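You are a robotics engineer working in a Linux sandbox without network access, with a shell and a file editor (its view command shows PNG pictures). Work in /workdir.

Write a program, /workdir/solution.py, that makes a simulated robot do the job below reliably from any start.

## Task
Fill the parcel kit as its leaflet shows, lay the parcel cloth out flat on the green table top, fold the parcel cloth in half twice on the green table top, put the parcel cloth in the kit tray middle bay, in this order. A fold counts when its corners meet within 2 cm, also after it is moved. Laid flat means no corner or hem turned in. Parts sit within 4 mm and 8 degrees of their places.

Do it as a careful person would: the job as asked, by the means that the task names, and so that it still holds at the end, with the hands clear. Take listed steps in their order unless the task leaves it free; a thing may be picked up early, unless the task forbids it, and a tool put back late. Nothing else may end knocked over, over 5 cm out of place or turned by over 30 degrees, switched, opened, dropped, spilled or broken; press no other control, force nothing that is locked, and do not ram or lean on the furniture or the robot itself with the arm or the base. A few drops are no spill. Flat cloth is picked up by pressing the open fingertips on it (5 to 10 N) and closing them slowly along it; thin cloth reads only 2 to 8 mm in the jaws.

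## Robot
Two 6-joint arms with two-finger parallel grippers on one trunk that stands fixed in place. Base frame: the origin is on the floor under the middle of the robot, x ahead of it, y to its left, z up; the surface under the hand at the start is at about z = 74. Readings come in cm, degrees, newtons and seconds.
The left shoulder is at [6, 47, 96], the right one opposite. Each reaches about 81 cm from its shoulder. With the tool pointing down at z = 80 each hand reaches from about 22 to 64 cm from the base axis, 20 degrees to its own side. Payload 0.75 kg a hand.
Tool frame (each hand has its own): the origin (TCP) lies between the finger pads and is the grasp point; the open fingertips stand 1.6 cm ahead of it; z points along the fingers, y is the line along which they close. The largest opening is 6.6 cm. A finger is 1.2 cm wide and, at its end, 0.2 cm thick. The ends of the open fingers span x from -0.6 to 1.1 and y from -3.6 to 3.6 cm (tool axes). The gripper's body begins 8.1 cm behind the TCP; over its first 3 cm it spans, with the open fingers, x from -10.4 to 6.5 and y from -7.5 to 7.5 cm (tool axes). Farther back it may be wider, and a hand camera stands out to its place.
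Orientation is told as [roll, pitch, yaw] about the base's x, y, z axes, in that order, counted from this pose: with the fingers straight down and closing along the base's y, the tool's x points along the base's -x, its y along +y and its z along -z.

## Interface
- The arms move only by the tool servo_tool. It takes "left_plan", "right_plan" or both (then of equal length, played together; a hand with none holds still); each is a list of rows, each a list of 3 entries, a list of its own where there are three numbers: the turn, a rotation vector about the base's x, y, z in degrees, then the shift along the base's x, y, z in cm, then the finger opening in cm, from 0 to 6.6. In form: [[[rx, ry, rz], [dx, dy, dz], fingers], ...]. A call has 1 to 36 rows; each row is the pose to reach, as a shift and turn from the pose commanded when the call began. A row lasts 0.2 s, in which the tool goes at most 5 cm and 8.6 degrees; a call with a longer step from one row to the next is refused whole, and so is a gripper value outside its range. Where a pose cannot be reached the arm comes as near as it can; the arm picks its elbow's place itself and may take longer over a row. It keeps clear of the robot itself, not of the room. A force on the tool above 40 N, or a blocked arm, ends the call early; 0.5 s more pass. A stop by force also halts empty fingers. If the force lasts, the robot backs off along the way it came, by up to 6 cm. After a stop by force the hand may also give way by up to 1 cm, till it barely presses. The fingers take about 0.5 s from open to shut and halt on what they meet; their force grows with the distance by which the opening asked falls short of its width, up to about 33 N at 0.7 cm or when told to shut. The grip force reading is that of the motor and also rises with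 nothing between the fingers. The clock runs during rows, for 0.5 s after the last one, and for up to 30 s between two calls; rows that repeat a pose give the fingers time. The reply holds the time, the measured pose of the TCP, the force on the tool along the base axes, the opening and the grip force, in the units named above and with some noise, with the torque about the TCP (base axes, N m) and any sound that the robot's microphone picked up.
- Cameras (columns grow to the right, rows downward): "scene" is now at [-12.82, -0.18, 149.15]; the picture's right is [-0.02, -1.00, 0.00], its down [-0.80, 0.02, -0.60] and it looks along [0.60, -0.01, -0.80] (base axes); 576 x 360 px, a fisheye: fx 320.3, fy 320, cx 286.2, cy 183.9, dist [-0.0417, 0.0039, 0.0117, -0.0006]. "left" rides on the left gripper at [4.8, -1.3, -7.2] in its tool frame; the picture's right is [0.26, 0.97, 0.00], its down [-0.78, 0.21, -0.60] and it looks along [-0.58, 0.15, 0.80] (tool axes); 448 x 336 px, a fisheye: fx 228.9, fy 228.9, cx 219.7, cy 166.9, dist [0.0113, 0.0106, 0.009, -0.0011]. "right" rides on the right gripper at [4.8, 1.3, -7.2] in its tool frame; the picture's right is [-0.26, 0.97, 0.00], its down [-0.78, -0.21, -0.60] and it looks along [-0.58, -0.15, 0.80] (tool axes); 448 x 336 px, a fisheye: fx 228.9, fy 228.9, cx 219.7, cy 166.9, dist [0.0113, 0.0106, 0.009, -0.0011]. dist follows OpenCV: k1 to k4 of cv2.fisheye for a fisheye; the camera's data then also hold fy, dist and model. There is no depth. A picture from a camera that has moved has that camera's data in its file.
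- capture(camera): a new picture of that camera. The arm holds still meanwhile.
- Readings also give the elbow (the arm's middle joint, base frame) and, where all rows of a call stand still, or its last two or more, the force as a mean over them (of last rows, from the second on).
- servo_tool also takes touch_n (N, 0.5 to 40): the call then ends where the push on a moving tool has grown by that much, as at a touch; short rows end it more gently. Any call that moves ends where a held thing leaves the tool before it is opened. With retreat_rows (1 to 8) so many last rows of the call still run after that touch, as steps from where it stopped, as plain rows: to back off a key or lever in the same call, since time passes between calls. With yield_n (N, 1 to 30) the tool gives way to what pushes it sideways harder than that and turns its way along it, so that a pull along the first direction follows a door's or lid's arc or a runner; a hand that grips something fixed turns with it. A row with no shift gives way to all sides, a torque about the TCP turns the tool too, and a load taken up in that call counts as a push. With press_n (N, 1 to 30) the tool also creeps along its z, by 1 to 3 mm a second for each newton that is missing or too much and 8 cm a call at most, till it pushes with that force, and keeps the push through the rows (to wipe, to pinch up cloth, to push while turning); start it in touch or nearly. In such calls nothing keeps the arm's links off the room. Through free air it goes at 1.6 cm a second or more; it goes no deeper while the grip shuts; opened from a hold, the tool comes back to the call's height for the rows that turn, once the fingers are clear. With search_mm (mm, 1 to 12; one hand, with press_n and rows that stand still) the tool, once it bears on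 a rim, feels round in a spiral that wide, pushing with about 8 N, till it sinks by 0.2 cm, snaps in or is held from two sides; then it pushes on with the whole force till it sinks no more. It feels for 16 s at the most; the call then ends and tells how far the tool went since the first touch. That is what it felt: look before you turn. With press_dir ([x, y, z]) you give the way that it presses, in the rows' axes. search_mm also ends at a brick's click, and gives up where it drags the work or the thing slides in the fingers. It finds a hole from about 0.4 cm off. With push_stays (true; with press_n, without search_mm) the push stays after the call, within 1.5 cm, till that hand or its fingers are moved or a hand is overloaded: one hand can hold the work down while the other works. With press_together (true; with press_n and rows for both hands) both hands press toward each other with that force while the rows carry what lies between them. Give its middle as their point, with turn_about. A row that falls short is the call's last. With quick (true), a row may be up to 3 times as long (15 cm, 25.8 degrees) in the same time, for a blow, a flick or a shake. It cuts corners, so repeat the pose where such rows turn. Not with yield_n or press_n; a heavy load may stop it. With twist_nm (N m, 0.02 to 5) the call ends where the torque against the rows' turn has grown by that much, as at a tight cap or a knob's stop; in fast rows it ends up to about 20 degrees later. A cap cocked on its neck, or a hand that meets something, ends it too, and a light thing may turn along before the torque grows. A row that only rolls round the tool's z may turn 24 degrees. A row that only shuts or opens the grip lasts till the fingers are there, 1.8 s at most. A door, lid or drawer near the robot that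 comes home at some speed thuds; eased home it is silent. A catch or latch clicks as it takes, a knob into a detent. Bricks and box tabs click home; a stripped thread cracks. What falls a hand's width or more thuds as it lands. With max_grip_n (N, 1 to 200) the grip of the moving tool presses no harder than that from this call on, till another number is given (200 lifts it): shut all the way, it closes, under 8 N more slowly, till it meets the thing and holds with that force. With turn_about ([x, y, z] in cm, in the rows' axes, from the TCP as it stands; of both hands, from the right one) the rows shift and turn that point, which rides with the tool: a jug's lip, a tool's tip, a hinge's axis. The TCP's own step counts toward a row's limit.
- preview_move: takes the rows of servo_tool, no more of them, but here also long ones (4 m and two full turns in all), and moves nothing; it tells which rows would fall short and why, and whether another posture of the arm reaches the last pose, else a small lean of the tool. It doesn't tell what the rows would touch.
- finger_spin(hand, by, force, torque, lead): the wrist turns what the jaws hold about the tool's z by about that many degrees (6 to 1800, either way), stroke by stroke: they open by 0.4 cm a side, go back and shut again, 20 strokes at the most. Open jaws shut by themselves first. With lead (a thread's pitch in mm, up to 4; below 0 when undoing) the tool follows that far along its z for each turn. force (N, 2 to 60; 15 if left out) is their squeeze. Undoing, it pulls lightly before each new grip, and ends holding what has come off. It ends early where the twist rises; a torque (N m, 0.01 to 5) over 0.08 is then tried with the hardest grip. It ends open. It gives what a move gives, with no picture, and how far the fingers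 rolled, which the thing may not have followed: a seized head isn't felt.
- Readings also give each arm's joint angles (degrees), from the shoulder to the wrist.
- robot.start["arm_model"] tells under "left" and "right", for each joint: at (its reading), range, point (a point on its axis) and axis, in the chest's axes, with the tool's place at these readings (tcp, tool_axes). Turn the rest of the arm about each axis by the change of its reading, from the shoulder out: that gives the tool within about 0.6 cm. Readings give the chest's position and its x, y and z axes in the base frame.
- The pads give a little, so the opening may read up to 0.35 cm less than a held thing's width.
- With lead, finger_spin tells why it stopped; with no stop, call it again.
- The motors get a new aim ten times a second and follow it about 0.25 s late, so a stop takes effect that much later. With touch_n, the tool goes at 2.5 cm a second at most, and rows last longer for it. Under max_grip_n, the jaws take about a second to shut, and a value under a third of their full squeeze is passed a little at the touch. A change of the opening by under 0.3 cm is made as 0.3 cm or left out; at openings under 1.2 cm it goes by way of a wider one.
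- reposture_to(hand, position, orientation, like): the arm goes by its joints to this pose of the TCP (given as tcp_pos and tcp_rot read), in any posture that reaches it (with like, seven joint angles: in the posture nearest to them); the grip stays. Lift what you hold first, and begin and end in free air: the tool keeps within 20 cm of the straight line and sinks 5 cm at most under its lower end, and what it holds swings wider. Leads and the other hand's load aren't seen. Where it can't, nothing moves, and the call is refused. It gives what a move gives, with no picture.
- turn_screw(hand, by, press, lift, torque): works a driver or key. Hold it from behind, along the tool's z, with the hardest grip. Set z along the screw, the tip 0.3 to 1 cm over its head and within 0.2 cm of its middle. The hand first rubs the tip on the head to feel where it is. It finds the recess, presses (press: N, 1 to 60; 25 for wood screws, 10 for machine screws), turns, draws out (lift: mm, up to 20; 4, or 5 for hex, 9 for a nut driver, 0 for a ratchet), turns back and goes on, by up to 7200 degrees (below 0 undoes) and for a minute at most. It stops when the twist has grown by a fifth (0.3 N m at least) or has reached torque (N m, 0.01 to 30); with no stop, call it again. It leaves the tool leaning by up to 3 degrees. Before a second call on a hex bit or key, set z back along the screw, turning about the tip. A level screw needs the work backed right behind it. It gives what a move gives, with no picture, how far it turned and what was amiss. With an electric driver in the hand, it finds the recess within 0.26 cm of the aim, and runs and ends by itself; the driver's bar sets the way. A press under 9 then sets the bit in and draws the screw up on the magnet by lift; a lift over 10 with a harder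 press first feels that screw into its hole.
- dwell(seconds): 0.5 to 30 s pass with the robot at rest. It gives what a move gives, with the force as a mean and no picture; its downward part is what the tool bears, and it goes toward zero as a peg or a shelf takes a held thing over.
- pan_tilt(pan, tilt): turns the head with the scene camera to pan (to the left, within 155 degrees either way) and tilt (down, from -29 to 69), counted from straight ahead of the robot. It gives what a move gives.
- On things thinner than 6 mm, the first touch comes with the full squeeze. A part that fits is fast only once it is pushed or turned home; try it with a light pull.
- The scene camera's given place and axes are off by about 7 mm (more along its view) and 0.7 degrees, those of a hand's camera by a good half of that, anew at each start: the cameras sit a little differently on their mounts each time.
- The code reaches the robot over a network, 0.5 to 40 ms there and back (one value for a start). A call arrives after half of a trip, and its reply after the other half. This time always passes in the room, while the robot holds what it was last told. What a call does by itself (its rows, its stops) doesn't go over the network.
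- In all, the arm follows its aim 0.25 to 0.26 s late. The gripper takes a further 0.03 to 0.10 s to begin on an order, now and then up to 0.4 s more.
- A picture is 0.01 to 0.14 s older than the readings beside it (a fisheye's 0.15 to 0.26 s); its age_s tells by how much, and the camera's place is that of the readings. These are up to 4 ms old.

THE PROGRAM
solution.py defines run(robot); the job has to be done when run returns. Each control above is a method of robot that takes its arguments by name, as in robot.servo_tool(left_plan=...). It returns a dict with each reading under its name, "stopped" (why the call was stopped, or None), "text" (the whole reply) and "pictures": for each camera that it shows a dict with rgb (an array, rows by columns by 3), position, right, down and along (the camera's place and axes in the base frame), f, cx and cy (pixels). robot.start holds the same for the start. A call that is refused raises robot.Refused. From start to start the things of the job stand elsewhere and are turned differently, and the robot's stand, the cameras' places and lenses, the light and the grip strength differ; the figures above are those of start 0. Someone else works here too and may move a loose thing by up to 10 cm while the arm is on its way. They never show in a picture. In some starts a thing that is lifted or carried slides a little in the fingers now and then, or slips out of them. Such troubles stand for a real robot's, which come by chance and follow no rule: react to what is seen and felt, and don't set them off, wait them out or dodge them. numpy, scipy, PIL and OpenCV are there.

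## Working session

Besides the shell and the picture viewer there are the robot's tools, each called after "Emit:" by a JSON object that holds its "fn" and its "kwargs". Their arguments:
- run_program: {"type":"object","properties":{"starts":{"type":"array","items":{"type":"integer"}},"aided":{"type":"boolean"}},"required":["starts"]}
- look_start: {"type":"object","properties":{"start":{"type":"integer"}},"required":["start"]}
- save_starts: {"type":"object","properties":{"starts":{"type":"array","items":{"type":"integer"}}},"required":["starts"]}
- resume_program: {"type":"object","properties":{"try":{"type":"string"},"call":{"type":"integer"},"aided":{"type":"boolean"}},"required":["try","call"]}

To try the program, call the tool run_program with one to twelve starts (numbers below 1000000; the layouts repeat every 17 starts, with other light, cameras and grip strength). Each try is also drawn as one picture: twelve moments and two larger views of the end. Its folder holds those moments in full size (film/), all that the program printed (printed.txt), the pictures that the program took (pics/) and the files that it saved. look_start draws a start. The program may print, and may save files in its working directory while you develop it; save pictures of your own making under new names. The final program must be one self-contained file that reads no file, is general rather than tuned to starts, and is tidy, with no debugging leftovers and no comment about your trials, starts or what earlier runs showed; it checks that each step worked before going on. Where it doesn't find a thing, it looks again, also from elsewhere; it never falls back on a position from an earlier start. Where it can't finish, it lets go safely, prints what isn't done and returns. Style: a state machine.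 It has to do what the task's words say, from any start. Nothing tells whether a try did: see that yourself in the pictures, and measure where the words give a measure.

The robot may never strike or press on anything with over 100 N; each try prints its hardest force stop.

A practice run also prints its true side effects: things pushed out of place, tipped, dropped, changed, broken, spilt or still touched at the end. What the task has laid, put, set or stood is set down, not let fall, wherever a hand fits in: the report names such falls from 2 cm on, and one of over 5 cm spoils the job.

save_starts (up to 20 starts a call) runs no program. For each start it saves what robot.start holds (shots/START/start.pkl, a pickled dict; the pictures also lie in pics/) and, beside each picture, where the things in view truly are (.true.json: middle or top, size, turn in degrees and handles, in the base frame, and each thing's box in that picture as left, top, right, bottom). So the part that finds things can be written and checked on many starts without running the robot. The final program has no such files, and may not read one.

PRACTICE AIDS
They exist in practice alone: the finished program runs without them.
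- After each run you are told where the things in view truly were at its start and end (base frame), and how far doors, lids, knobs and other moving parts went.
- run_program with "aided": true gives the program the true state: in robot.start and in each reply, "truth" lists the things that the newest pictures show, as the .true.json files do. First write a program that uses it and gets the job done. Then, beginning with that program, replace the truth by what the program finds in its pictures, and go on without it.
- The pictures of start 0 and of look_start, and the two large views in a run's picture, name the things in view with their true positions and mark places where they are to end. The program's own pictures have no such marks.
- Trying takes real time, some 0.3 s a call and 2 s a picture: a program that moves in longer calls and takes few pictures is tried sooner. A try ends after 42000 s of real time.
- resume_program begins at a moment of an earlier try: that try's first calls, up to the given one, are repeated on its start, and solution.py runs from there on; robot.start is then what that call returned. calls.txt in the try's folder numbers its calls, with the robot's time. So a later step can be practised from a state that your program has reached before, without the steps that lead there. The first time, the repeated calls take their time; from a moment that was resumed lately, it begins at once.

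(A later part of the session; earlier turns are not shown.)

```bash
cd /workdir; grep -v -E "KIT SKIPPED|did give up|STATE give up" runs/021_start79/log.txt | grep -E "STATE|RETRY|EXCEP|Error|give" | cut -c1-200 | head -60; cat src/z_job.py
```

```text
[0 0] STATE wake CHECKPOINT 0 34.88 -27.08 0.00
[3 9] STATE calibrate CHECKPOINT 3 23.82 -58.04 9.00
[35 77] STATE survey CHECKPOINT 35 24.37 -59.35 77.20
[35 77] STATE take CHECKPOINT 35 24.37 -59.35 77.20
[41 102] STATE pass on CHECKPOINT 41 33.41 -59.36 102.30
[51 133] STATE seat CHECKPOINT 51 24.18 6.50 132.70
[73 174] STATE take CHECKPOINT 73 24.02 -30.49 174.00
[80 190] STATE pass on CHECKPOINT 80 36.01 -59.23 190.20
[90 217] STATE seat CHECKPOINT 90 24.20 3.20 216.70
[107 244] STATE take CHECKPOINT 107 24.03 -55.62 244.50
[113 257] STATE seat CHECKPOINT 113 24.01 6.30 256.80
[125 275] STATE take CHECKPOINT 125 24.00 -29.89 275.20
[132 289] STATE set down CHECKPOINT 132 24.17 -59.17 289.10
[138 299] STATE take CHECKPOINT 138 31.98 -59.15 299.20
[145 319] STATE seat CHECKPOINT 145 24.12 5.28 318.80
[159 339] STATE take CHECKPOINT 159 24.05 -30.04 338.70
[165 348] STATE seat CHECKPOINT 165 24.03 -12.17 348.10
[166 351] RETRY a move was stopped: stopped in row 6 (right hand): the held thing left the tool; the commanded pose is now the measured one
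[166 351] STATE recover CHECKPOINT 166 24.02 -15.80 351.20
[169 357] STATE take CHECKPOINT 169 24.02 -59.21 357.10
[171 364] STATE take CHECKPOINT 171 24.01 -12.13 363.50
[177 375] RETRY the fingers shut to 0.0 cm, not on the gum bottle
[177 375] STATE recover CHECKPOINT 177 24.00 -13.26 374.70
[180 381] STATE take CHECKPOINT 180 24.00 -59.18 380.80
[187 397] RETRY the fingers shut to 0.0 cm, not on the gum bottle
[187 397] STATE recover CHECKPOINT 187 23.99 -13.08 396.80
[190 403] STATE take CHECKPOINT 190 23.99 -59.16 403.00
[197 418] RETRY the fingers shut to 0.0 cm, not on the gum bottle
[197 418] STATE recover CHECKPOINT 197 23.99 -13.09 418.50
[200 425] STATE take CHECKPOINT 200 23.99 -59.28 424.60
[202 431] STATE take CHECKPOINT 202 23.99 -12.25 430.80
[210 443] RETRY the fingers shut to 0.0 cm, not on the gum bottle
[210 443] STATE recover CHECKPOINT 210 23.99 -12.06 442.70
[213 449] STATE take CHECKPOINT 213 23.99 -59.16 449.10
[220 465] RETRY the fingers shut to 0.0 cm, not on the gum bottle
# ---------------------------------------------------------------- the job

class Job:
    """The state machine. Each state gives the name of the next one."""

    PATIENCE = {"kit": 20, "cloth": 46}

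    def __init__(self, robot):
        self.rig = Rig(robot)
        self.finder = Finder(self.rig)
        self.kit = Kit(self.rig, self.finder)
        self.cloth = Cloth(self.rig, self.finder)
        self.calibrated = False
        self.views = []

    @property
    def carrier(self):
        return next((arm for arm in self.rig.arms[::-1] if arm.load), None)

    @property
    def progress(self):
        return sum(slot.thing is not None for slot in self.kit.slots) + self.cloth.stage

    def wake(self):
        rig = self.rig
        rig.call("pan_tilt", pan=-3, tilt=52)
        rig.must({arm: arm.line(arm.tcp, pose(pos(arm.tcp) * (0, 1, 0) + (28, 0, 106), DOWN)) for arm in rig.arms})
        rig.park(*rig.arms)
        return "calibrate"

    def calibrate(self):
        self.finder.overview()
        snap('scene', self.finder.scene)  # DBG
        self.views = self.finder.calibrate()
        self.calibrated = True
        return "survey"

    def survey(self):
        self.finder.look_around(self.views)
        for t in self.finder.parts: log(t.shape.name, t.T, dbg.truth(t) if t.T is not None else '')  # DBG
        self.views = []
        return "take"

    def take(self):
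        return self.kit.take() if self.kit.slot else "inspect"

    def pass_on(self):
        self.kit.pass_block()
        return "seat"

    def set_down(self):
        self.kit.set_down(self.carrier)
        return "take"

    def seat(self):
        self.kit.seat()
        return "take"

    def inspect(self):
        return self.cloth.inspect()

    def spread(self):
        return self.cloth.spread()

    def smooth(self):
        return self.cloth.smooth()

    def fetch(self):
        return self.cloth.fetch()

    def fold(self):
        return self.cloth.fold()

    def fold_over(self):
        return self.cloth.fold_over()

    def stow(self):
        return self.cloth.stow()

    def check(self):
        return self.cloth.check()

    def regain(self):
        """Lays down whatever of the cloth the hands still hold."""
        self.cloth.put_down()
        return "inspect"

    def recover(self):
        """Frees the hands, looks at everything anew, and goes back to the step that is due."""
        rig, finder, kit = self.rig, self.finder, self.kit
        for arm in rig.arms[::-1]:
            if arm.load and not holds(arm, arm.load.shape):
                if rig.other(arm).load is None:
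                    arm.load.T = arm.tcp @ arm.held
                    finder.lose(arm.load)
                arm.load = None
        if rig.left.load and rig.right.load:
            kit.let_go(rig.left, OPEN, 8)
        for arm in rig.arms:
            if not arm.load and arm.grip < 1:
                rig.fingers({arm: OPEN})
            rig.rise(arm)
        if not self.calibrated:
            rig.park(*rig.arms)
            return "calibrate"
        if not self.carrier:
            kit.check_slot()
        rig.park(*rig.arms)
        tray = finder.tray.T
        finder.refresh(finder.overview())
        snap('recover', finder.scene)  # DBG
        if not self.carrier:
            finder.look_around([finder.scene], (False, True), finder.trace)
            return "take"
        arm, thing = self.carrier, self.carrier.load
        moved = norm(pos(finder.tray.T) - pos(tray)) > 1
        crowded = kit.staging(arm, thing, arm.held, kit.free_spots(thing))[1] is None
        if thing.standing and thing.shape is kit.slot.shape and (moved or crowded):
            return "seat" if arm is rig.right else "pass on" if isinstance(thing.shape, Block) else "set down"
        return "set down"

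    def give_up(self):
        """Puts down what the hands hold, and tells what is left to do."""
        left = [f"the {slot.shape.name} is not in its place" for slot in self.kit.slots if not slot.thing]
        print("Not done:", "; ".join(left + list(Cloth.DUTIES[self.cloth.stage:])))
        for arm in self.rig.arms[::-1]:
            if arm.load:
                self.kit.abandon(arm)
        if not self.kit.slot:
            self.cloth.put_down()
        return "finish"

    def finish(self):
        for arm in self.rig.arms:
            self.rig.rise(arm)
        self.rig.park(*self.rig.arms)
        return "done"

    STATES = {"wake": wake, "calibrate": calibrate, "survey": survey, "take": take, "pass on": pass_on,
              "set down": set_down, "seat": seat, "recover": recover, "inspect": inspect, "spread": spread,
              "smooth": smooth, "fetch": fetch, "fold": fold, "fold over": fold_over, "stow": stow,
              "check": check, "regain": regain, "give up": give_up, "finish": finish}

    def run(self, state="wake"):
        best, idle = self.progress, 0
        while state != "done":
            dbg.mark(self, state, globals())  # DBG
            try:
                state = self.STATES[state](self)
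            except Retry as problem:
                print(f"{state}: {problem}")
                log('RETRY', problem)  # DBG
                state = {"give up": "finish", "finish": "done"}.get(state, "recover" if self.kit.slot else "regain")
            best, idle = max(best, self.progress), 0 if self.progress > best else idle + 1
            if idle >= self.PATIENCE["kit" if self.kit.slot else "cloth"] and state not in ("finish", "done"):
                state = "give up"


def run(robot):
    if (again := dbg.resumed(robot, globals())): return again[0].run(again[1])  # DBG
    Job(robot).run()
```

```bash
cd /workdir; grep -v -E "KIT SKIPPED|did give up|STATE give up" runs/021_start79/log.txt | awk -F'[][ ]' '$2>=159 && $2<=190' | cut -c1-260 | head -70; ls runs/021_start79/dbg | awk -F_ '$1>=159' | head -40; cat dev/m.py
```

```text
[159 339] shows thread reel 0.85 0.61
[159 339] seated thread reel mine-true [-0.69  0.11  0.  ] true [24.6, -30.5, 77.5] yaw -174.0 tilt 0
[159 339] did seat min 20.66
[159 339] STATE take CHECKPOINT 159 24.05 -30.04 338.70
[159 339] plan gum bottle P(28.77 -12.69 74.00|x 0.0|z 0.000 -0.000 1.000) 0.01 right (P(28.95 -12.59 79.50|x -150.0|z 0.000 0.000 -1.000) seat)
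[161 341] track gum bottle 0.65 ((0.69 (28.80 -13.10) 1.00))
[161 341] spot gum bottle P(28.90 -12.90 74.00|x 0.0|z -0.000 0.000 1.000) [ 0.12 -0.21  0.  ] mine-true [-0.5   0.1   0.05] true [29.4, -13.0, 77.9] yaw -72.0 tilt 0
[163 346] grip gum bottle 3.04 3.20 [-0.6 -1.   3.7]
[165 348] inspect gum bottle ((33 0.57 0.68 [-0.   -0.1  -0.02] [0.2  0.12 0.  ]) (35 0.65 0.75 [-0.23 -0.21 -0.09] [ 1.1  -2.33  0.  ]))
[165 348]    held False mine-true [-0.56  0.08  0.02] true [29.6, -13.1, 82.8] yaw -71.0 tilt 0
[165 348] did take min 21.17
[165 348] STATE seat CHECKPOINT 165 24.03 -12.17 348.10
[166 351] stopped stopped in row 6 (right hand): the held thing left the tool; the commanded pose is now the measured one
[166 351] RETRY a move was stopped: stopped in row 6 (right hand): the held thing left the tool; the commanded pose is now the measured one
[166 351] STATE recover CHECKPOINT 166 24.02 -15.80 351.20
[169 357] slab kit tray 71 0.25 P(32.94 -42.56 76.96|x -0.2|z 0.000 -0.002 1.000)
[169 357] survey ((gum bottle 0.71 (23.40 -13.50)) (gum bottle 0.70 (26.50 -15.10)) (gum bottle 0.56 (21.80 -11.80)) (gum bottle 0.47 (43.40 9.70)) (gum bottle 0.43 (21.20 -12.10)) (gum bottle 0.37 (46.80 10.40)) (gum bottle 0.34 (22.70 -13.20)) (gum bottle 0.
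[169 357] did recover min 21.64
[169 357] STATE take CHECKPOINT 169 24.02 -59.21 357.10
[169 357] plan gum bottle P(22.83 -12.99 74.00|x 0.0|z -0.000 -0.000 1.000) 0.35 right (P(23.03 -12.99 79.50|x -180.0|z 0.000 0.000 -1.000) seat)
[171 364] track gum bottle 0.48 ((0.57 (23.80 -13.60) 1.00))
[171 364] spot gum bottle P(24.31 -13.71 74.00|x 0.0|z -0.000 -0.000 1.000) [ 1.48 -0.72  0.  ] mine-true [ 0.81 -0.91  2.35] true [23.5, -12.8, 75.6] yaw -124.0 tilt 90
[171 364] did take min 21.92
[171 364] STATE take CHECKPOINT 171 24.01 -12.13 363.50
[171 364] plan gum bottle P(24.31 -13.71 74.00|x 0.0|z -0.000 -0.000 1.000) 0.02 right (P(24.51 -13.71 79.50|x -180.0|z 0.000 0.000 -1.000) seat)
[173 365] track gum bottle 0.53 ((0.61 (24.10 -13.70) 1.00))
[173 365] spot gum bottle P(24.33 -13.69 74.00|x -0.0|z -0.000 -0.000 1.000) [ 0.02  0.02 -0.  ] mine-true [ 0.83 -0.89  2.35] true [23.5, -12.8, 75.6] yaw -124.0 tilt 90
[175 371] grip gum bottle 0.00 3.20 [0.9 2.3 1.5]
[177 375] RETRY the fingers shut to 0.0 cm, not on the gum bottle
[177 375] STATE recover CHECKPOINT 177 24.00 -13.26 374.70
[180 381] slab kit tray 66 0.23 P(32.98 -42.58 76.91|x -0.2|z 0.000 -0.002 1.000)
[180 381] survey ((gum bottle 0.71 (23.40 -13.50)) (gum bottle 0.70 (26.50 -15.10)) (gum bottle 0.56 (21.80 -11.80)) (gum bottle 0.47 (43.00 11.50)) (gum bottle 0.43 (22.90 -13.50)) (gum bottle 0.43 (21.20 -12.10)) (gum bottle 0.37 (46.80 10.40)) (gum bottle 0
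[180 381] did recover min 22.72
[180 381] STATE take CHECKPOINT 180 24.00 -59.18 380.80
[180 381] plan gum bottle P(22.85 -13.00 74.00|x 0.0|z -0.000 -0.000 1.000) 0.35 right (P(23.05 -13.00 79.50|x -180.0|z 0.000 0.000 -1.000) seat)
[182 387] track gum bottle 0.47 ((0.56 (23.80 -13.60) 1.00))
[182 387] spot gum bottle P(23.99 -13.47 74.00|x -0.0|z -0.000 -0.000 1.000) [ 1.14 -0.46  0.  ] mine-true [ 0.49 -0.67  2.35] true [23.5, -12.8, 75.6] yaw -124.0 tilt 90
[183 387] track gum bottle 0.46 ((0.57 (24.00 -13.70) 1.00))
[183 387] spot gum bottle P(24.24 -13.67 74.00|x 0.0|z -0.000 -0.000 1.000) [ 0.25 -0.2  -0.  ] mine-true [ 0.74 -0.87  2.35] true [23.5, -12.8, 75.6] yaw -124.0 tilt 90
[185 394] grip gum bottle 0.00 3.20 [0.6 1.5 1.7]
[187 397] RETRY the fingers shut to 0.0 cm, not on the gum bottle
[187 397] STATE recover CHECKPOINT 187 23.99 -13.08 396.80
[190 403] slab kit tray 65 0.23 P(33.01 -42.60 76.87|x -0.2|z -0.000 -0.001 1.000)
[190 403] survey ((gum bottle 0.71 (23.40 -13.50)) (gum bottle 0.70 (26.50 -15.10)) (gum bottle 0.56 (21.80 -11.80)) (gum bottle 0.47 (43.40 9.70)) (gum bottle 0.42 (21.20 -12.10)) (gum bottle 0.38 (23.20 -13.70)) (gum bottle 0.37 (46.80 10.40)) (gum bottle 0.
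[190 403] did recover min 23.71
[190 403] STATE take CHECKPOINT 190 23.99 -59.16 403.00
[190 403] plan gum bottle P(22.78 -12.92 74.00|x -0.0|z -0.000 -0.000 1.000) 0.35 right (P(22.98 -12.92 79.50|x 180.0|z 0.000 0.000 -1.000) seat)
0159_shows.jpg
0161_spot.jpg
0165_inspect.jpg
0169_recover.jpg
0171_spot.jpg
0173_spot.jpg
0180_recover.jpg
0182_spot.jpg
0183_spot.jpg
0190_recover.jpg
0192_spot.jpg
0193_spot.jpg
0200_recover.jpg
0202_spot.jpg
0204_spot.jpg
0205_spot.jpg
0206_spot.jpg
0213_recover.jpg
0215_spot.jpg
0216_spot.jpg
# usage: m.py run cols scale pattern...   montage of dbg pictures
import sys,glob; sys.path.insert(0,'/workdir/dev')
from cam import *
run,cols,scale=sys.argv[1],int(sys.argv[2]),float(sys.argv[3])
fs=[f for p in sys.argv[4:] for f in sorted(glob.glob(f'/workdir/runs/{run}/{p}' if '/' in p else f'/workdir/runs/{run}/dbg/*{p}*'))]
mont([np.array(Image.open(f).convert('RGB')) for f in fs],cols,'/workdir/pics/a.png',scale,[f.split('/')[-3][-8:]+' '+f.split('/')[-1] for f in fs]);print(len(fs))
```

```bash
cd /workdir; cat src/f_kit.py
```

```text
# ---------------------------------------------------------------- filling the kit

class Slot:
    """A place for a shape in a host, whose top is the rim of that place."""

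    def __init__(self, shape, host, place):
        self.shape, self.host, self.place, self.thing = shape, host, place, None
        self.spins = np.arange(0, 360, 180 if isinstance(shape, Block) else 90 if shape.sides == 4 else 15)

    @property
    def T(self):
        return self.host.T @ pose(self.place)


def wide(shape):
    return min(OPEN, shape.width + 2.2)


def holds(arm, shape):
    return -shape.give < arm.width - shape.width < 0.35


def grasps(shape, T):
    """Tool poses that hold a shape lying or standing at T, their costs, and a label for how it sits in the hand."""
    if isinstance(shape, Block):
        along, yaw, pitch = mesh(np.arange(-8, 9, 2), (0, 180), (-40, -25, -12, 0, 12, 25, 35)).T
        poses = pose(along[:, None] * X, tool(yaw, pitch))
        poses[:, 2, 3] = (-1.1 if T[2, 3] > shape.top + 0.2 else -1.7) - lowest_tip(poses)
        return T @ poses, np.abs(along) / 3 + np.abs(pitch - 5) / 40, np.arange(len(poses))
    if T[2, 2] > 0.9:
        yaws = heading(T[:, 0]) + np.arange(0, 360, 90 if shape.sides == 4 else 15)
        yaw, pitch = mesh(yaws, (-75, -60, -52, -45, -37, -30, -15, 0, 15, 30, 45)).T
        poses = pose(apply(T, shape.grip * Z), tool(yaw, pitch)) @ pose((-0.2, 0, -0.3))
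        return poses, (pitch / 30) ** 2 + 0.3 * (pitch < 0) + 2.5 * (pitch > 20), pitch
    height, yaw, pitch, roll = mesh((shape.grip - 0.7, shape.length / 2 + 0.5), heading(T[:, 2]) + np.array([0, 180]),
                                    (-60, -45, -35, -20, 0, 20, 35), (0, -12, 12, -24, 24)).T
    poses = pose(apply(T, height[:, None] * Z), tool(yaw, 0, roll) @ turn(1, pitch)) @ pose((-0.2, 0, -0.7))
    surface = T[2, 3] - shape.profile[0, 1]
    sunk = np.maximum(0, surface + 0.25 - lowest_tip(poses, 0.8 * wide(shape)))
    poses[:, :3, 3] += sunk[:, None] * (Z + np.tan(np.radians(roll))[:, None] * -turn(2, yaw)[..., 1])
    costs = np.abs(pitch) / 90 + (shape.grip - height) / 8 + (roll / 12) ** 2
    return poses, costs, 1000 * height + yaw + pitch / 1000


def gripped(shape, held):
    """The pose in the hand once the fingers have squared it up."""
    axis = held[:3, 0 if isinstance(shape, Block) else 2]
    R = swing(axis, unit(axis * (1, 0, 1))) @ held[:3, :3]
    if isinstance(shape, Block):
        R = swing(R[:, 1], np.sign(R[1, 1]) * Y) @ R
    elif shape.sides == 4:
        R = R @ turn(2, wrap(heading(R[1]), 90))
    return pose(pos(held) * (1, 0, 1), R)


def carried(shape, before, after):
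    """The level move that takes a shape from one pose to the other, or None if it is a large one."""
    if abs(before[2, 2] - after[2, 2]) > 0.3 or abs(before[2, 3] - after[2, 3]) > 0.6:
        return None
    if isinstance(shape, Block):
        centre, spin = np.zeros(3), wrap(heading(after[:, 0]) - heading(before[:, 0]), 180)
    elif before[2, 2] < 0.9:
        centre = shape.length / 2 * Z
        spin = wrap(heading(after[:, 2]) - heading(before[:, 2]), 180 if shape.reversible else 360)
    else:
        centre, spin = np.zeros(3), wrap(heading(after[:, 0]) - heading(before[:, 0]), 90) * (shape.sides == 4)
    a, b = apply(before, centre), apply(after, centre)
    return pose(b, turn(2, spin)) @ pose(-a) if norm(b - a) < 1.5 and abs(spin) < 20 else None


class Kit:
    """Takes the blocks and parts and seats them, in the leaflet's order."""

    def __init__(self, rig, finder):
        self.rig, self.finder = rig, finder
        self.shunned = []
        self.slots = [Slot(shape, finder.tray, (0, side * TRAY.SIDE_BAY, TRAY.FLOOR + 4))
                      for shape, side in ((BLACK, 1), (PINK, -1))]
        for shape, block, holes in ((REEL, finder.black, (0, 3)), (BOTTLE, finder.black, (1, 2)),
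                                    (CANDLE, finder.pink, (0, 4)), (WAX, finder.pink, (1, 3)), (SEAL, finder.pink, (2,))):
            self.slots += [Slot(shape, block, (block.shape.holes[k][0], 0, -4)) for k in holes]

    @property
    def slot(self):
        return next((slot for slot in self.slots if not slot.thing), None)

    # ------------------------------------------------------------ planning

    def picks(self, arm, thing):
        """The best (cost, tool pose, pose in the hand) for each way to hold the thing, cheapest first."""
        shape, best = thing.shape, {}
        variants = [thing.T]
        if not thing.standing and shape.reversible:
            variants.append(thing.T @ pose(shape.length * Z, turn(0, 180)))
        for k, T in enumerate(variants):
            poses, costs, labels = grasps(shape, T)
            costs = costs + self.rig.effort(arm, poses, backed(poses, 7), wide(shape), [thing])
            for n in np.argsort(costs)[:np.isfinite(costs).sum()]:
                if (k, labels[n]) not in best:
                    best[k, labels[n]] = costs[n], poses[n], gripped(shape, inv(poses[n]) @ T)
        return sorted(best.values(), key=lambda entry: entry[0])

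    def seat_pose(self, held, spins):
        poses = self.slot.T @ pose(R=turn(2, spins)) @ inv(held)
        poses[..., 2, 3] += np.maximum(0.05, self.slot.host.T[2, 3] + 0.25 - lowest_tip(poses))
        return poses

    def seating(self, helds):
        """For each pose in the right hand, the cost and the spin of the best way to seat it."""
        slot = self.slot
        poses = self.seat_pose(np.array(helds)[:, None], slot.spins).reshape(-1, 4, 4)
        costs = self.rig.effort(self.rig.right, poses, shifted(poses, 7 * Z), min(OPEN, slot.shape.width + 1.0),
                            [slot.host, self.finder.tray])
        costs = (costs + 20 * (poses[:, 2, 2] > -0.75)).reshape(len(helds), -1)
        return costs.min(1), slot.spins[costs.argmin(1)]

    def free_spots(self, thing):
        """Spots on the table for a thing, their costs and the room around them, best first."""
        finder = self.finder
        spots = mesh(np.arange(24, 58, 1.5), np.arange(-45, 45, 1.5))
        others = [t for t in self.rig.things if t.T is not None and t is not thing]
        room = np.min([t.distance(on_table(spots, 1.0)) - 1.5 * (t is finder.cloth) for t in others]
                      + [norm(spots - spot) - 2 for spot in self.shunned]
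                      + [TRAY.beside(finder.tray.T, spots), spots[:, 0] - finder.front + 3], 0)
        reach = norm(spots - self.rig.right.shoulder[:2])
        costs = (np.maximum(0, reach - 55) / 4 + 3 * (reach > 68) + np.maximum(0, 7 - room) ** 2 / 8
                 + np.maximum(0, 29 - spots[:, 0]) / 6 + norm(spots - thing.middle[:2]) / 100)
        if thing.shape is not self.slot.shape:
            costs += 5 * (norm(spots - thing.middle[:2]) < 10)
        order = np.argsort(np.where(room > 2.8, costs, np.inf))[:(room > 2.8).sum()]
        return spots[order], costs[order], room[order]

    def staging(self, arm, thing, held, free):
        """The cost and the thing's pose for the best free spot from which the right hand can take it."""
        shape, (spots, costs, room) = thing.shape, free
        postures = [(0, 2.8, pose(4 * Z))] if isinstance(shape, Block) else [
            (0, 2.8, np.eye(4)), (8, 6.5, shifted(shape.lying((0, 0), 0), -TABLE * Z))]
        for extra, need, posture in postures:
            grasp = posture @ inv(held)
            if grasp[2, 2] > -0.2 or lowest_tip(grasp) < -0.4:
                continue
            roomy = np.flatnonzero(room > need)
            for batch in (roomy[:12], roomy[12:80:2], roomy[80::4]):
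                index, spins = mesh(batch, np.arange(0, 360, 15)).T
                places = pose(on_table(spots[index]), turn(2, spins))
                able = np.flatnonzero(arm.ik(places @ grasp)[1] > 4)
                if isinstance(shape, Block):
                    able = able[self.finder.vacant(apply(places[able] @ posture, shape.skin)[..., :2], thing)]
                able = able[::1 + len(able) // 150]
                poses = places[able] @ grasp
                total = costs[index[able]] + self.rig.effort(arm, poses, backed(poses, 7), wide(shape), [thing])
                if np.isfinite(total).any():
                    return extra + total.min(), places[able[total.argmin()]] @ posture
        return np.inf, None

    def handover(self, block, left_ways):
        """The best (cost, left way, block's pose in the air, pose in the right hand) for passing a block on."""
        left, right = self.rig.arms
        poses, costs, _ = grasps(block.shape, np.eye(4))
        costs = costs + self.seating(inv(poses))[0]
        x, y, z, yaw = mesh((33, 29, 38), (0, -5, 5), (93, 97), np.arange(0, 360, 22.5)).T
        stages = pose(np.c_[x, y, z], turn(2, yaw))
        takers = [(costs[k], poses[k], right.hand(poses[k]), right.ik(stages @ poses[k])[1] > 1)
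                  for k in np.argsort(costs)[:np.isfinite(costs).sum()]]
        givers = [(way, left.hand(inv(way[2])), left.ik(stages @ inv(way[2]))[1] > 1) for way in left_ways]
        pairs = sorted(itertools.product(givers, takers), key=lambda pair: pair[0][0][0] + pair[1][0])
        for (way, left_hand, left_able), (cost, taking, right_hand, right_able) in pairs:
            giving, near = inv(way[2]), stages[left_able & right_able]
            if not len(near) or norm(pos(giving) - pos(taking)) < 5 or apart(left_hand, right_hand) < 2.5:
                continue
            efforts = sum(self.rig.effort(arm, near @ T, backed(near @ T, 8), OPEN, [block])
                          for arm, T in ((left, giving), (right, taking)))
            for k in np.argsort(efforts)[:4]:
                if np.isfinite(efforts[k]) and apart(left.balls(near[k] @ giving, OPEN),
                                                     right.balls(near[k] @ taking, OPEN)) > 2.2:
                    return way[0] + cost + efforts[k], way, near[k], inv(taking)
        return np.inf, None, None, None

    def plan(self, thing):
        """The cheapest (cost, arm, tool pose, next state) with which to take a thing."""
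        left, right = self.rig.arms
        wanted = thing.shape is self.slot.shape
        detour = 4 * thing.standing + 6 * thing.handled
        ways = {right: self.picks(right, thing)}
        plans = [(np.inf, None, None, None)]
        if wanted and thing.standing and ways[right]:
            extras = self.seating([held for _, _, held in ways[right]])[0]
            plans += [(cost + extra, right, T, "seat") for (cost, T, _), extra in zip(ways[right], extras)]
        best = min(plans, key=lambda p: p[0])
        if best[0] < max(detour, 1):
            return best
        ways[left] = self.picks(left, thing)
        if wanted and isinstance(thing.shape, Block):
            cost, way, _, _ = self.handover(thing, ways[left])
            if cost + 2 < best[0]:
                best = (cost + 2, left, way[1], "pass on")
            detour += 20
        free = self.free_spots(thing)
        for cost, T, held, arm in sorted((way + (arm,) for arm in ways for way in ways[arm]), key=lambda w: w[0])[:40]:
            if cost + detour + 0.5 < best[0]:
                total = cost + detour + self.staging(arm, thing, held, free)[0]
                best = min(best, (total, arm, T, "set down"), key=lambda p: p[0])
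        return best

    def options(self):
        """The things for the next slot, then the same after a closer look, then those that stand in their way."""
        rig, finder = self.rig, self.finder
        loose = [t for t in finder.loose([finder.black, finder.pink] + finder.parts) if t.T is not None]
        wanted = sorted((t for t in loose if t.shape is self.slot.shape),
                        key=lambda t: norm(t.middle - rig.right.shoulder) + 30 * (not t.standing))
        if not wanted:
            raise Retry(f"no {self.slot.shape.name} is in sight")
        yield from wanted
        for thing in wanted:
            arm = min(rig.arms, key=lambda arm: norm(arm.shoulder - thing.middle))
            goal = rig.viewpoint(arm, thing.middle, 24, pitches=(-15, 0, -30, 15, -45))
            if goal is not None:
                rig.park(rig.other(arm))
                arm.grip = OPEN
                rig.go(arm, goal)
                self.spot(arm, thing)
                yield thing
        yield from sorted((t for t in loose if t not in wanted), key=lambda t: t.distance(wanted[0].middle))[:3]

    def choose(self):
        """The thing to take next, and its plan."""
        for thing in self.options():
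            plan = self.plan(thing)
            log('plan', thing.shape.name, thing.T, plan[0], plan[1] and plan[1].name, plan[2:])  # DBG
            if plan[1]:
                return thing, plan
        raise Retry(f"no hand can get at the {self.slot.shape.name}")

    # ------------------------------------------------------------ taking

    def spot(self, arm, thing):
        """Measures with this hand's camera where a thing on the table is now."""
        finder, view = self.finder, self.rig.picture(arm)
        before = thing.T  # DBG
        if not (finder.track(thing, [view]) if isinstance(thing.shape, Part) else finder.find_block(thing, view)):
            snap('lost', view, [(thing.shape, before)])  # DBG
            finder.lose(thing)
            raise Retry(f"the {thing.shape.name} is not where it was")
        log('spot', thing.shape.name, thing.T, pos(thing.T) - pos(before), dbg.truth(thing)); snap('spot', view, [(thing.shape, thing.T)])  # DBG
        finder.refresh(view)

    def take(self):
        """Picks up the next thing; tells what is to be done with it."""
        rig = self.rig
        thing, (_, arm, grasp, errand) = self.choose()
        shape = thing.shape
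        rig.park(rig.other(arm))
        arm.grip = wide(shape)
        rig.go(arm, backed(grasp, 7))
        for _ in range(3):
            before = thing.T
            self.spot(arm, thing)
            change = carried(shape, before, thing.T)
            if change is None:
                return "take"
            grasp = change @ grasp
            if norm(apply(change, thing.middle) - thing.middle) < 0.6:
                break
        if not np.isfinite(self.rig.effort(arm, grasp[None], backed(grasp, 4)[None], wide(shape), [thing])[0]):
            return "take"
        rig.slide(arm, backed(grasp, 4), grasp, step=2.0)
        self.grip(arm, thing)
        rig.slide(arm, shifted(arm.tcp, 5 * Z), step=2.0)
        self.inspect(arm)
        return errand

    def grip(self, arm, thing):
        self.rig.fingers({arm: 0}, thing.shape.squeeze)
        log('grip', thing.shape.name, arm.width, thing.shape.width, arm.force)  # DBG
        if not holds(arm, thing.shape):
            width = arm.width
            self.let_go(arm, wide(thing.shape))
            if isinstance(thing.shape, Part):
                self.finder.lose(thing)
            raise Retry(f"the fingers shut to {width} cm, not on the {thing.shape.name}")
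        T = thing.T
< truncated lines 282-288 >
...{arm: opening})
        arm.load = None
        self.rig.slide(arm, backed(arm.tcp, away), step=2.0)

    @staticmethod
    def block_in_hand(arm, view):
        """The best fit of the held block, and whether it shows that the block has slid."""
        shape, tcp = arm.load.shape.squashed(arm.width), arm.tcp
        starts = [tcp @ pose((x, 0, z), turn(1, tilt)) @ arm.taken
                  for x, z, tilt in ((0, 0, 0), (0, 0.6, 0), (0, 0, 6), (0, 0, -6), (0.7, 0, 0), (-0.7, 0, 0))]
        firm = Fit([view], shape, starts[0], (1, 1, 1, 0.2, 0.1, 0.1), (5, 3, 2), tcp, 1.0)
        loose = max((Fit([view], shape, start, (2, 4, 1.5, 0.5, 0.15, 0.4), (8, 5, 3, 2), tcp) for start in starts),
                    key=lambda fit: fit.count)
        log('inspect', shape.name, [(f.count, round(f.quality, 2), (pos(f.T) - pos(starts[0])) @ tcp[:3, :3], rotvec(f.T[:3, :3] @ starts[0][:3, :3].T) @ tcp[:3, :3]) for f in (firm, loose)])  # DBG
        return (loose, True) if loose.quality > max(0.35, firm.quality + 0.075) else (firm, False)

    @staticmethod
    def part_in_hand(arm, view):
        """The best fit of the held part, and whether it shows that the part has slid."""
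        shape, tcp = arm.load.shape, arm.tcp
        T, middle, spin = tcp @ arm.taken, shape.length / 2 * Z, 3 if shape.sides == 4 else 0.01
        frame = pose(pos(tcp), np.array([np.cross(tcp[:3, 1], T[:3, 2]), tcp[:3, 1], T[:3, 2]]).T)
        x, z, tilt = mesh(np.linspace(-1.2, 1.2, 9), np.linspace(-3, 2, 15), np.linspace(-36, 36, 19)).T
        poses = tcp @ pose(np.c_[x, 0 * x, z], turn(1, tilt)) @ arm.taken
        scores = shape.rate([view], poses) - 0.02 * (np.abs(x) + np.abs(z) + np.abs(tilt) / 15)
        starts = [T]
        for _ in range(4):
            k = scores.argmax()
            starts.append(poses[k])
            scores[(np.abs(z - z[k]) < 0.8) & (np.abs(tilt - tilt[k]) < 9)] = -np.inf

        def value(fit):
            change = norm(apply(fit.T, middle) - apply(T, middle)) + norm(rotvec(fit.T[:3, :3] @ T[:3, :3].T)) / 10
            return fit.quality + 0.3 * shape.rate([view], fit.T[None])[0] - 0.03 * change

        firm = Fit([view], shape, T, (0.7, 1.0, spin, 0.12, 0.1, 0.03), (7, 4, 2), frame)
        loose = max((Fit([view], shape, start, (0.7, 4, spin, 0.25, 0.1, 0.5), (8, 5, 3, 2), frame) for start in starts),
                    key=value)
        log('inspect', shape.name, [(f.count, round(f.quality, 2), value(f), (pos(f.T) - pos(T)) @ tcp[:3, :3], rotvec(f.T[:3, :3] @ T[:3, :3].T) @ tcp[:3, :3]) for f in (firm, loose)])  # DBG
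        return (loose, True) if loose.quality > 0.33 and value(loose) > value(firm) + 0.25 else (firm, False)

    def inspect(self, arm):
        """Measures how the load sits in the fingers; gives the view, with the load hidden."""
        thing, tcp = arm.load, arm.tcp
        if not holds(arm, thing.shape):
            raise Retry(f"the {thing.shape.name} has left the fingers")
        view = self.rig.picture(arm)
        T = tcp @ arm.taken  # DBG
        fit, slid = (self.block_in_hand if isinstance(thing.shape, Block) else self.part_in_hand)(arm, view)
        if slid:
            arm.taken = inv(tcp) @ fit.T
        arm.held = inv(tcp) @ fit.T if fit.quality > 0.25 else arm.taken
        arm.verified, thing.T = fit.quality > 0.33, tcp @ arm.held
        log('   held', slid, dbg.truth(thing))  # DBG
        snap('inspect', view, [(thing.shape, T), (thing.shape, thing.T)]); keep('inspect%04d' % dbg.STATE['n'], (view.rgb, view.lens, view.frame, view.hidden, view.reference, tcp, T, thing.shape.name, arm.width))  # DBG
        view.hide(apply(thing.T, thing.shape.skin), 5)
        return view

    # ------------------------------------------------------------ passing on

    def pass_block(self):
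        rig, (left, right) = self.rig, self.rig.arms
        block = left.load
        _, _, stage, held = self.handover(block, [(0, None, left.held)])
        if stage is None:
            raise Retry("the hands cannot meet on the block")
        rig.go(left, stage @ inv(left.held))
        self.inspect(left)
        right.grip = OPEN
        rig.go(right, backed(block.T @ inv(held), 7))
        view = rig.picture(right)
        fit = Fit([view], block.shape.squashed(left.width), block.T, (1, 1, 1, 0.3, 0.3, 0.2), (8, 5, 3, 2), trust=1.0)
        log('pass', fit.count, fit.quality, block.T, fit.T); snap('pass', view, [(block.shape.squashed(left.width), fit.T)])  # DBG
        if not holds(left, block.shape):
            raise Retry(f"the {block.shape.name} has left the fingers")
        block.T = fit.T if fit.quality > 0.35 else block.T
        grasp = block.T @ inv(held)
        rig.slide(right, backed(grasp, 3), grasp, step=1.5)
        self.grip(right, block)
        self.let_go(left, OPEN, 8)
        rig.park(left)

    def set_down(self, arm):
        rig, thing = self.rig, arm.load
        _, target = self.staging(arm, thing, arm.held, self.free_spots(thing))
        if target is None:
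            raise Retry(f"no free spot for the {thing.shape.name}")
        rig.go(arm, shifted(target @ inv(arm.held), 3 * Z))
        view = self.inspect(arm)
        ground = on_table(around(Thing(thing.shape, target).middle, 2.4, 0.4))
        cloth = sample(view.share("cloth", "white", "tinted"), view.pixel(ground))[view.sees(ground)] > 0.5
        log('ground', cloth.sum(), len(cloth))  # DBG
        if cloth.sum() > 0.3 * len(cloth) + 5:
            self.shunned.append(ground.mean(0)[:2])
            raise Retry(f"the spot for the {thing.shape.name} is not bare")
        goal = target @ inv(arm.held)
        goal = shifted(goal, max(0, TABLE + 0.1 - lowest_tip(goal)) * Z)
        rig.slide(arm, shifted(goal, 1.0 * Z), step=2.0)
        rig.slide(arm, goal, step=0.6, free=False)
        log('set down', target, pos(arm.tcp) - pos(goal), arm.force, goal)  # DBG
        thing.T = target
        thing.handled += thing.standing
        self.let_go(arm, wide(thing.shape))

    def abandon(self, arm):
        """Gets rid of the load: on a free spot, or else straight down on whatever is below."""
        try:
            self.set_down(arm)
        except Retry:
            if arm.load:
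                drop = apply(arm.tcp @ arm.held, arm.load.shape.skin)[:, 2].min() - TABLE
                self.rig.follow({arm: self.rig.way(arm, [shifted(arm.tcp, -drop * Z)], 1.0)}, free=False, touch_n=6)
                self.let_go(arm, wide(arm.load.shape))

    # ------------------------------------------------------------ seating

    def sight_host(self, arm):
        """Measures the load, and the place of what it goes into; tells whether that was found at rest."""
        host = self.slot.host
        view = self.inspect(arm)
        view.floor = host.T[2, 3] - 0.5
        for other in self.rig.things:
            if other.placed and isinstance(other.shape, Part):
                view.hide(apply(other.T, other.shape.skin * (1.15, 1.15, 1)), 2)
        fit = Fit([view], host.shape, host.T, (0.3, 0.3, 0.7, 0.2, 0.2, 0.08), (6, 4, 2))
        log('host', fit.count, fit.quality, pos(fit.T) - pos(host.T), rotvec(fit.T[:3, :3] @ host.T[:3, :3].T), dbg.truth(host)); snap('host', view, [(host.shape, fit.T)])  # DBG
        if fit.quality < 0.3:
            fit = self.finder.find_slab(host, view, 3, (0.3, 0.3, 1.5, 0.5, 0.5, 0.08), least=0.3)
        if not fit:
            raise Retry(f"the {host.shape.name} is not where it was")
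        moved = norm(pos(fit.T)[:2] - pos(host.T)[:2])
        self.finder.lay(host, fit.T)
        return moved < 0.7

    def over(self, arm, spin, height):
        """The tool pose with the load's lowest point so high above the rim."""
        T = self.seat_pose(arm.held, spin)
        return shifted(T, (self.slot.host.T[2, 3] + height - apply(T @ arm.held, self.slot.shape.skin)[:, 2].min()) * Z)

    def vantage(self, arm, view, T):
        """A tool pose near T at which the load and the fingers, as this view has them, hide little of the tray's rim."""
        tray, view = self.finder.tray, copy.copy(view)
        points, along, _ = TRAY.edges(tray.T, view.eye)
        crosswise = np.abs(along @ tray.T[:3, 1]) > 0.7
        shifts = mesh((0, -4, 4), (0, -4, 4, -7, 7), (0, 3, 6))
        poses = shifted(T, shifts)
        costs = norm(shifts) / 25 + self.rig.effort(arm, poses, poses, arm.width, [])
        gaps = np.min([self.rig.clearance(arm, shifted(poses, -share * shifts * (1, 1, 0)), loaded=True)
                       for share in (0, 0.33, 0.66)], 0)
        costs += 10 * np.maximum(0, 1.5 - gaps)
        for k, own in enumerate(poses):
            view.frame = own @ arm.mount
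            seen = view.sees(points) & (norm(points - pos(self.slot.T)) < 22)
            costs[k] += 8 / (1 + seen[crosswise].sum()) + 15 / (1 + seen[~crosswise].sum())
        log('vantage', shifts[costs.argmin()], costs.min(), costs[0])  # DBG
        return poses[costs.argmin()]

    def sink_in(self, arm, spin):
        """Lowers a part straight into its hole; tells whether it went in. A stop on the rim tells where its foot is."""
        self.rig.slide(arm, self.over(arm, spin, 0.45), step=1.5)
        self.rig.settle(arm, self.over(arm, spin, 0.45), pos(arm.held))
        if all(self.lower(arm, self.over(arm, spin, -depth)) for depth in (0.7, 1.5, 2.4)):
            return self.lower(arm, self.seat_pose(arm.held, spin), 0.8)
        depth = (self.over(arm, spin, 0) - arm.tcp)[2, 3]
        if not -0.3 < depth < 0.55:
            arm.taken = arm.held = arm.held @ pose((depth - 0.15) * Z)
        return False

    def tip_in(self, arm, spin, slack):
        """Lowers one end of a block into its bay and against the end wall, then the other.

        Tells whether both ends are then less than the slack above the rim.
        """
        rig, home = self.rig, self.slot.T @ pose(R=turn(2, spin))

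        def tipped(end, past, height, tilt):
            edge = pose((end * arm.load.shape.half[0], 0, -4))
            return home @ edge @ pose((end * past, 0, height - TRAY.FLOOR), turn(1, end * tilt)) @ inv(arm.held @ edge)

        end = max((1, -1), key=lambda e: arm.ik(tipped(e, -0.7, -1.2, 6))[1])
        level = self.over(arm, spin, 0)
        level[2, 3] = arm.tcp[2, 3]
        rig.slide(arm, level, tipped(end, -0.7, 2.0, 6), tipped(end, -0.7, 0.6, 6), step=1.5)
        rig.settle(arm, tipped(end, -0.7, 0.6, 6), pos(arm.held), 0.12)
        if not self.lower(arm, tipped(end, -0.7, -1.2, 6)):
            return False
        rig.slide(arm, tipped(end, 0.35, -1.2, 6), tipped(end, 0.35, -1.2, 0), step=0.45, free=False)
        self.lower(arm, shifted(self.seat_pose(arm.held, spin), 0.15 * end * home[:3, 0]))
        self.inspect(arm)
        feet = apply(arm.load.T, mesh((-1, 1), [0], [-2]) * arm.load.shape.half)
        log('feet', feet[:, 2] - self.slot.host.T[2, 3])  # DBG
        return feet[:, 2].max() < self.slot.host.T[2, 3] + slack

    def seat(self):
        rig, arm, slot = self.rig, self.rig.right, self.slot
        thing, block = arm.load, isinstance(slot.shape, Block)
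        view = self.inspect(arm) if block else None
        (cost,), (spin,) = self.seating([arm.held])
        if not np.isfinite(cost):
            raise Retry(f"the {slot.shape.name} sits badly in the hand")
        for attempt in range(4):
            above = self.over(arm, spin, 3.0)
            if block:
                above = self.vantage(arm, view, above)
            if attempt:
                rig.slide(arm, shifted(arm.tcp, (above - arm.tcp)[2, 3] * Z), above, step=1.5)
            else:
                rig.go(arm, above)
            steady = self.sight_host(arm)
            if attempt and not block and not arm.verified:
                raise Retry(f"the {slot.shape.name} is not seen well in the fingers")
            if steady and (self.tip_in(arm, spin, 0.3 * attempt - 0.2) if block else self.sink_in(arm, spin)):
                break
        else:
            raise Retry(f"the {slot.shape.name} does not go in")
        thing.T = slot.T @ pose(R=turn(2, spin))
        rig.fingers({arm: slot.shape.width + 1.0})
        arm.load = None
        if block:
            self.press(arm, thing)
        rig.slide(arm, shifted(arm.tcp, 6 * Z), step=2.0)
        if not self.shows(thing, rig.picture(arm)):
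            if not block:
                self.finder.lose(thing)
            raise Retry(f"the {slot.shape.name} is not seen in its place")
        thing.placed, slot.thing = True, thing
        log('seated', slot.shape.name, dbg.truth(thing))  # DBG

    def lower(self, arm, goal, within=0.35):
        """Lowers the tool; tells whether it got there."""
        stopped = self.rig.follow({arm: self.rig.way(arm, [goal], 0.8)}, free=False)
        log('lower', pos(arm.tcp) - pos(goal), arm.force, arm.width)  # DBG
        return not stopped and arm.tcp[2, 3] - goal[2, 3] < within

    def press(self, arm, block):
        """Pushes a block down with a fingertip on each side of its top."""
        touching = shifted(arm.tcp, (block.T[2, 3] - lowest_tip(arm.tcp)) * Z)
        self.rig.slide(arm, shifted(touching, 3 * Z), step=2.0)
        self.rig.fingers({arm: 4.0})
        self.lower(arm, shifted(touching, -0.3 * Z))

    def shows(self, thing, view):
        """Whether this view shows the thing in the next slot."""
        shape = thing.shape
        view.floor = self.slot.host.T[2, 3]
        if isinstance(shape, Block):
            found = self.finder.find_block(thing, view, 3)
            log('shows', found, thing.T, self.slot.T); snap('shows', view, [(shape, thing.T)])  # DBG
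            return found and thing.T[2, 2] > 0.9995 and norm((pos(thing.T) - pos(self.slot.T)) * (1, 1, 3)) < 1.5
        value = shape.score(view, pos(thing.T)[None], thing.T[None, :3, 2])[0][0]
        log('shows', shape.name, value, Fit([view], shape, thing.T, (1, 1, 3, 0.15, 0.15, 0.1), (5, 3, 2)).quality); snap('shows', view, [(shape, thing.T)])  # DBG
        return value > 0.2

    def check_slot(self):
        """Looks whether a thing that was lost at the next slot sits in it after all."""
        rig, slot, finder = self.rig, self.slot, self.finder
        thing = next((t for t in finder.loose(rig.things) if t.shape is slot.shape
                      and (t.T is None or isinstance(t.shape, Block))), None)
        last = None if thing is None else finder.trace if thing.T is None else pos(thing.T)
        if last is not None and norm((last - pos(slot.T))[:2]) < 3:
            for pitch in (0, 25):
                goal = rig.viewpoint(rig.right, pos(slot.T) + 4 * Z, 22, pitches=(pitch, pitch - 10))
                if goal is not None and not slot.thing:
                    rig.go(rig.right, goal)
                    thing.T = slot.T
                    if self.shows(thing, rig.picture(rig.right)):
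                        thing.placed, slot.thing = True, thing
                    elif isinstance(thing.shape, Part):
                        thing.T = None
```

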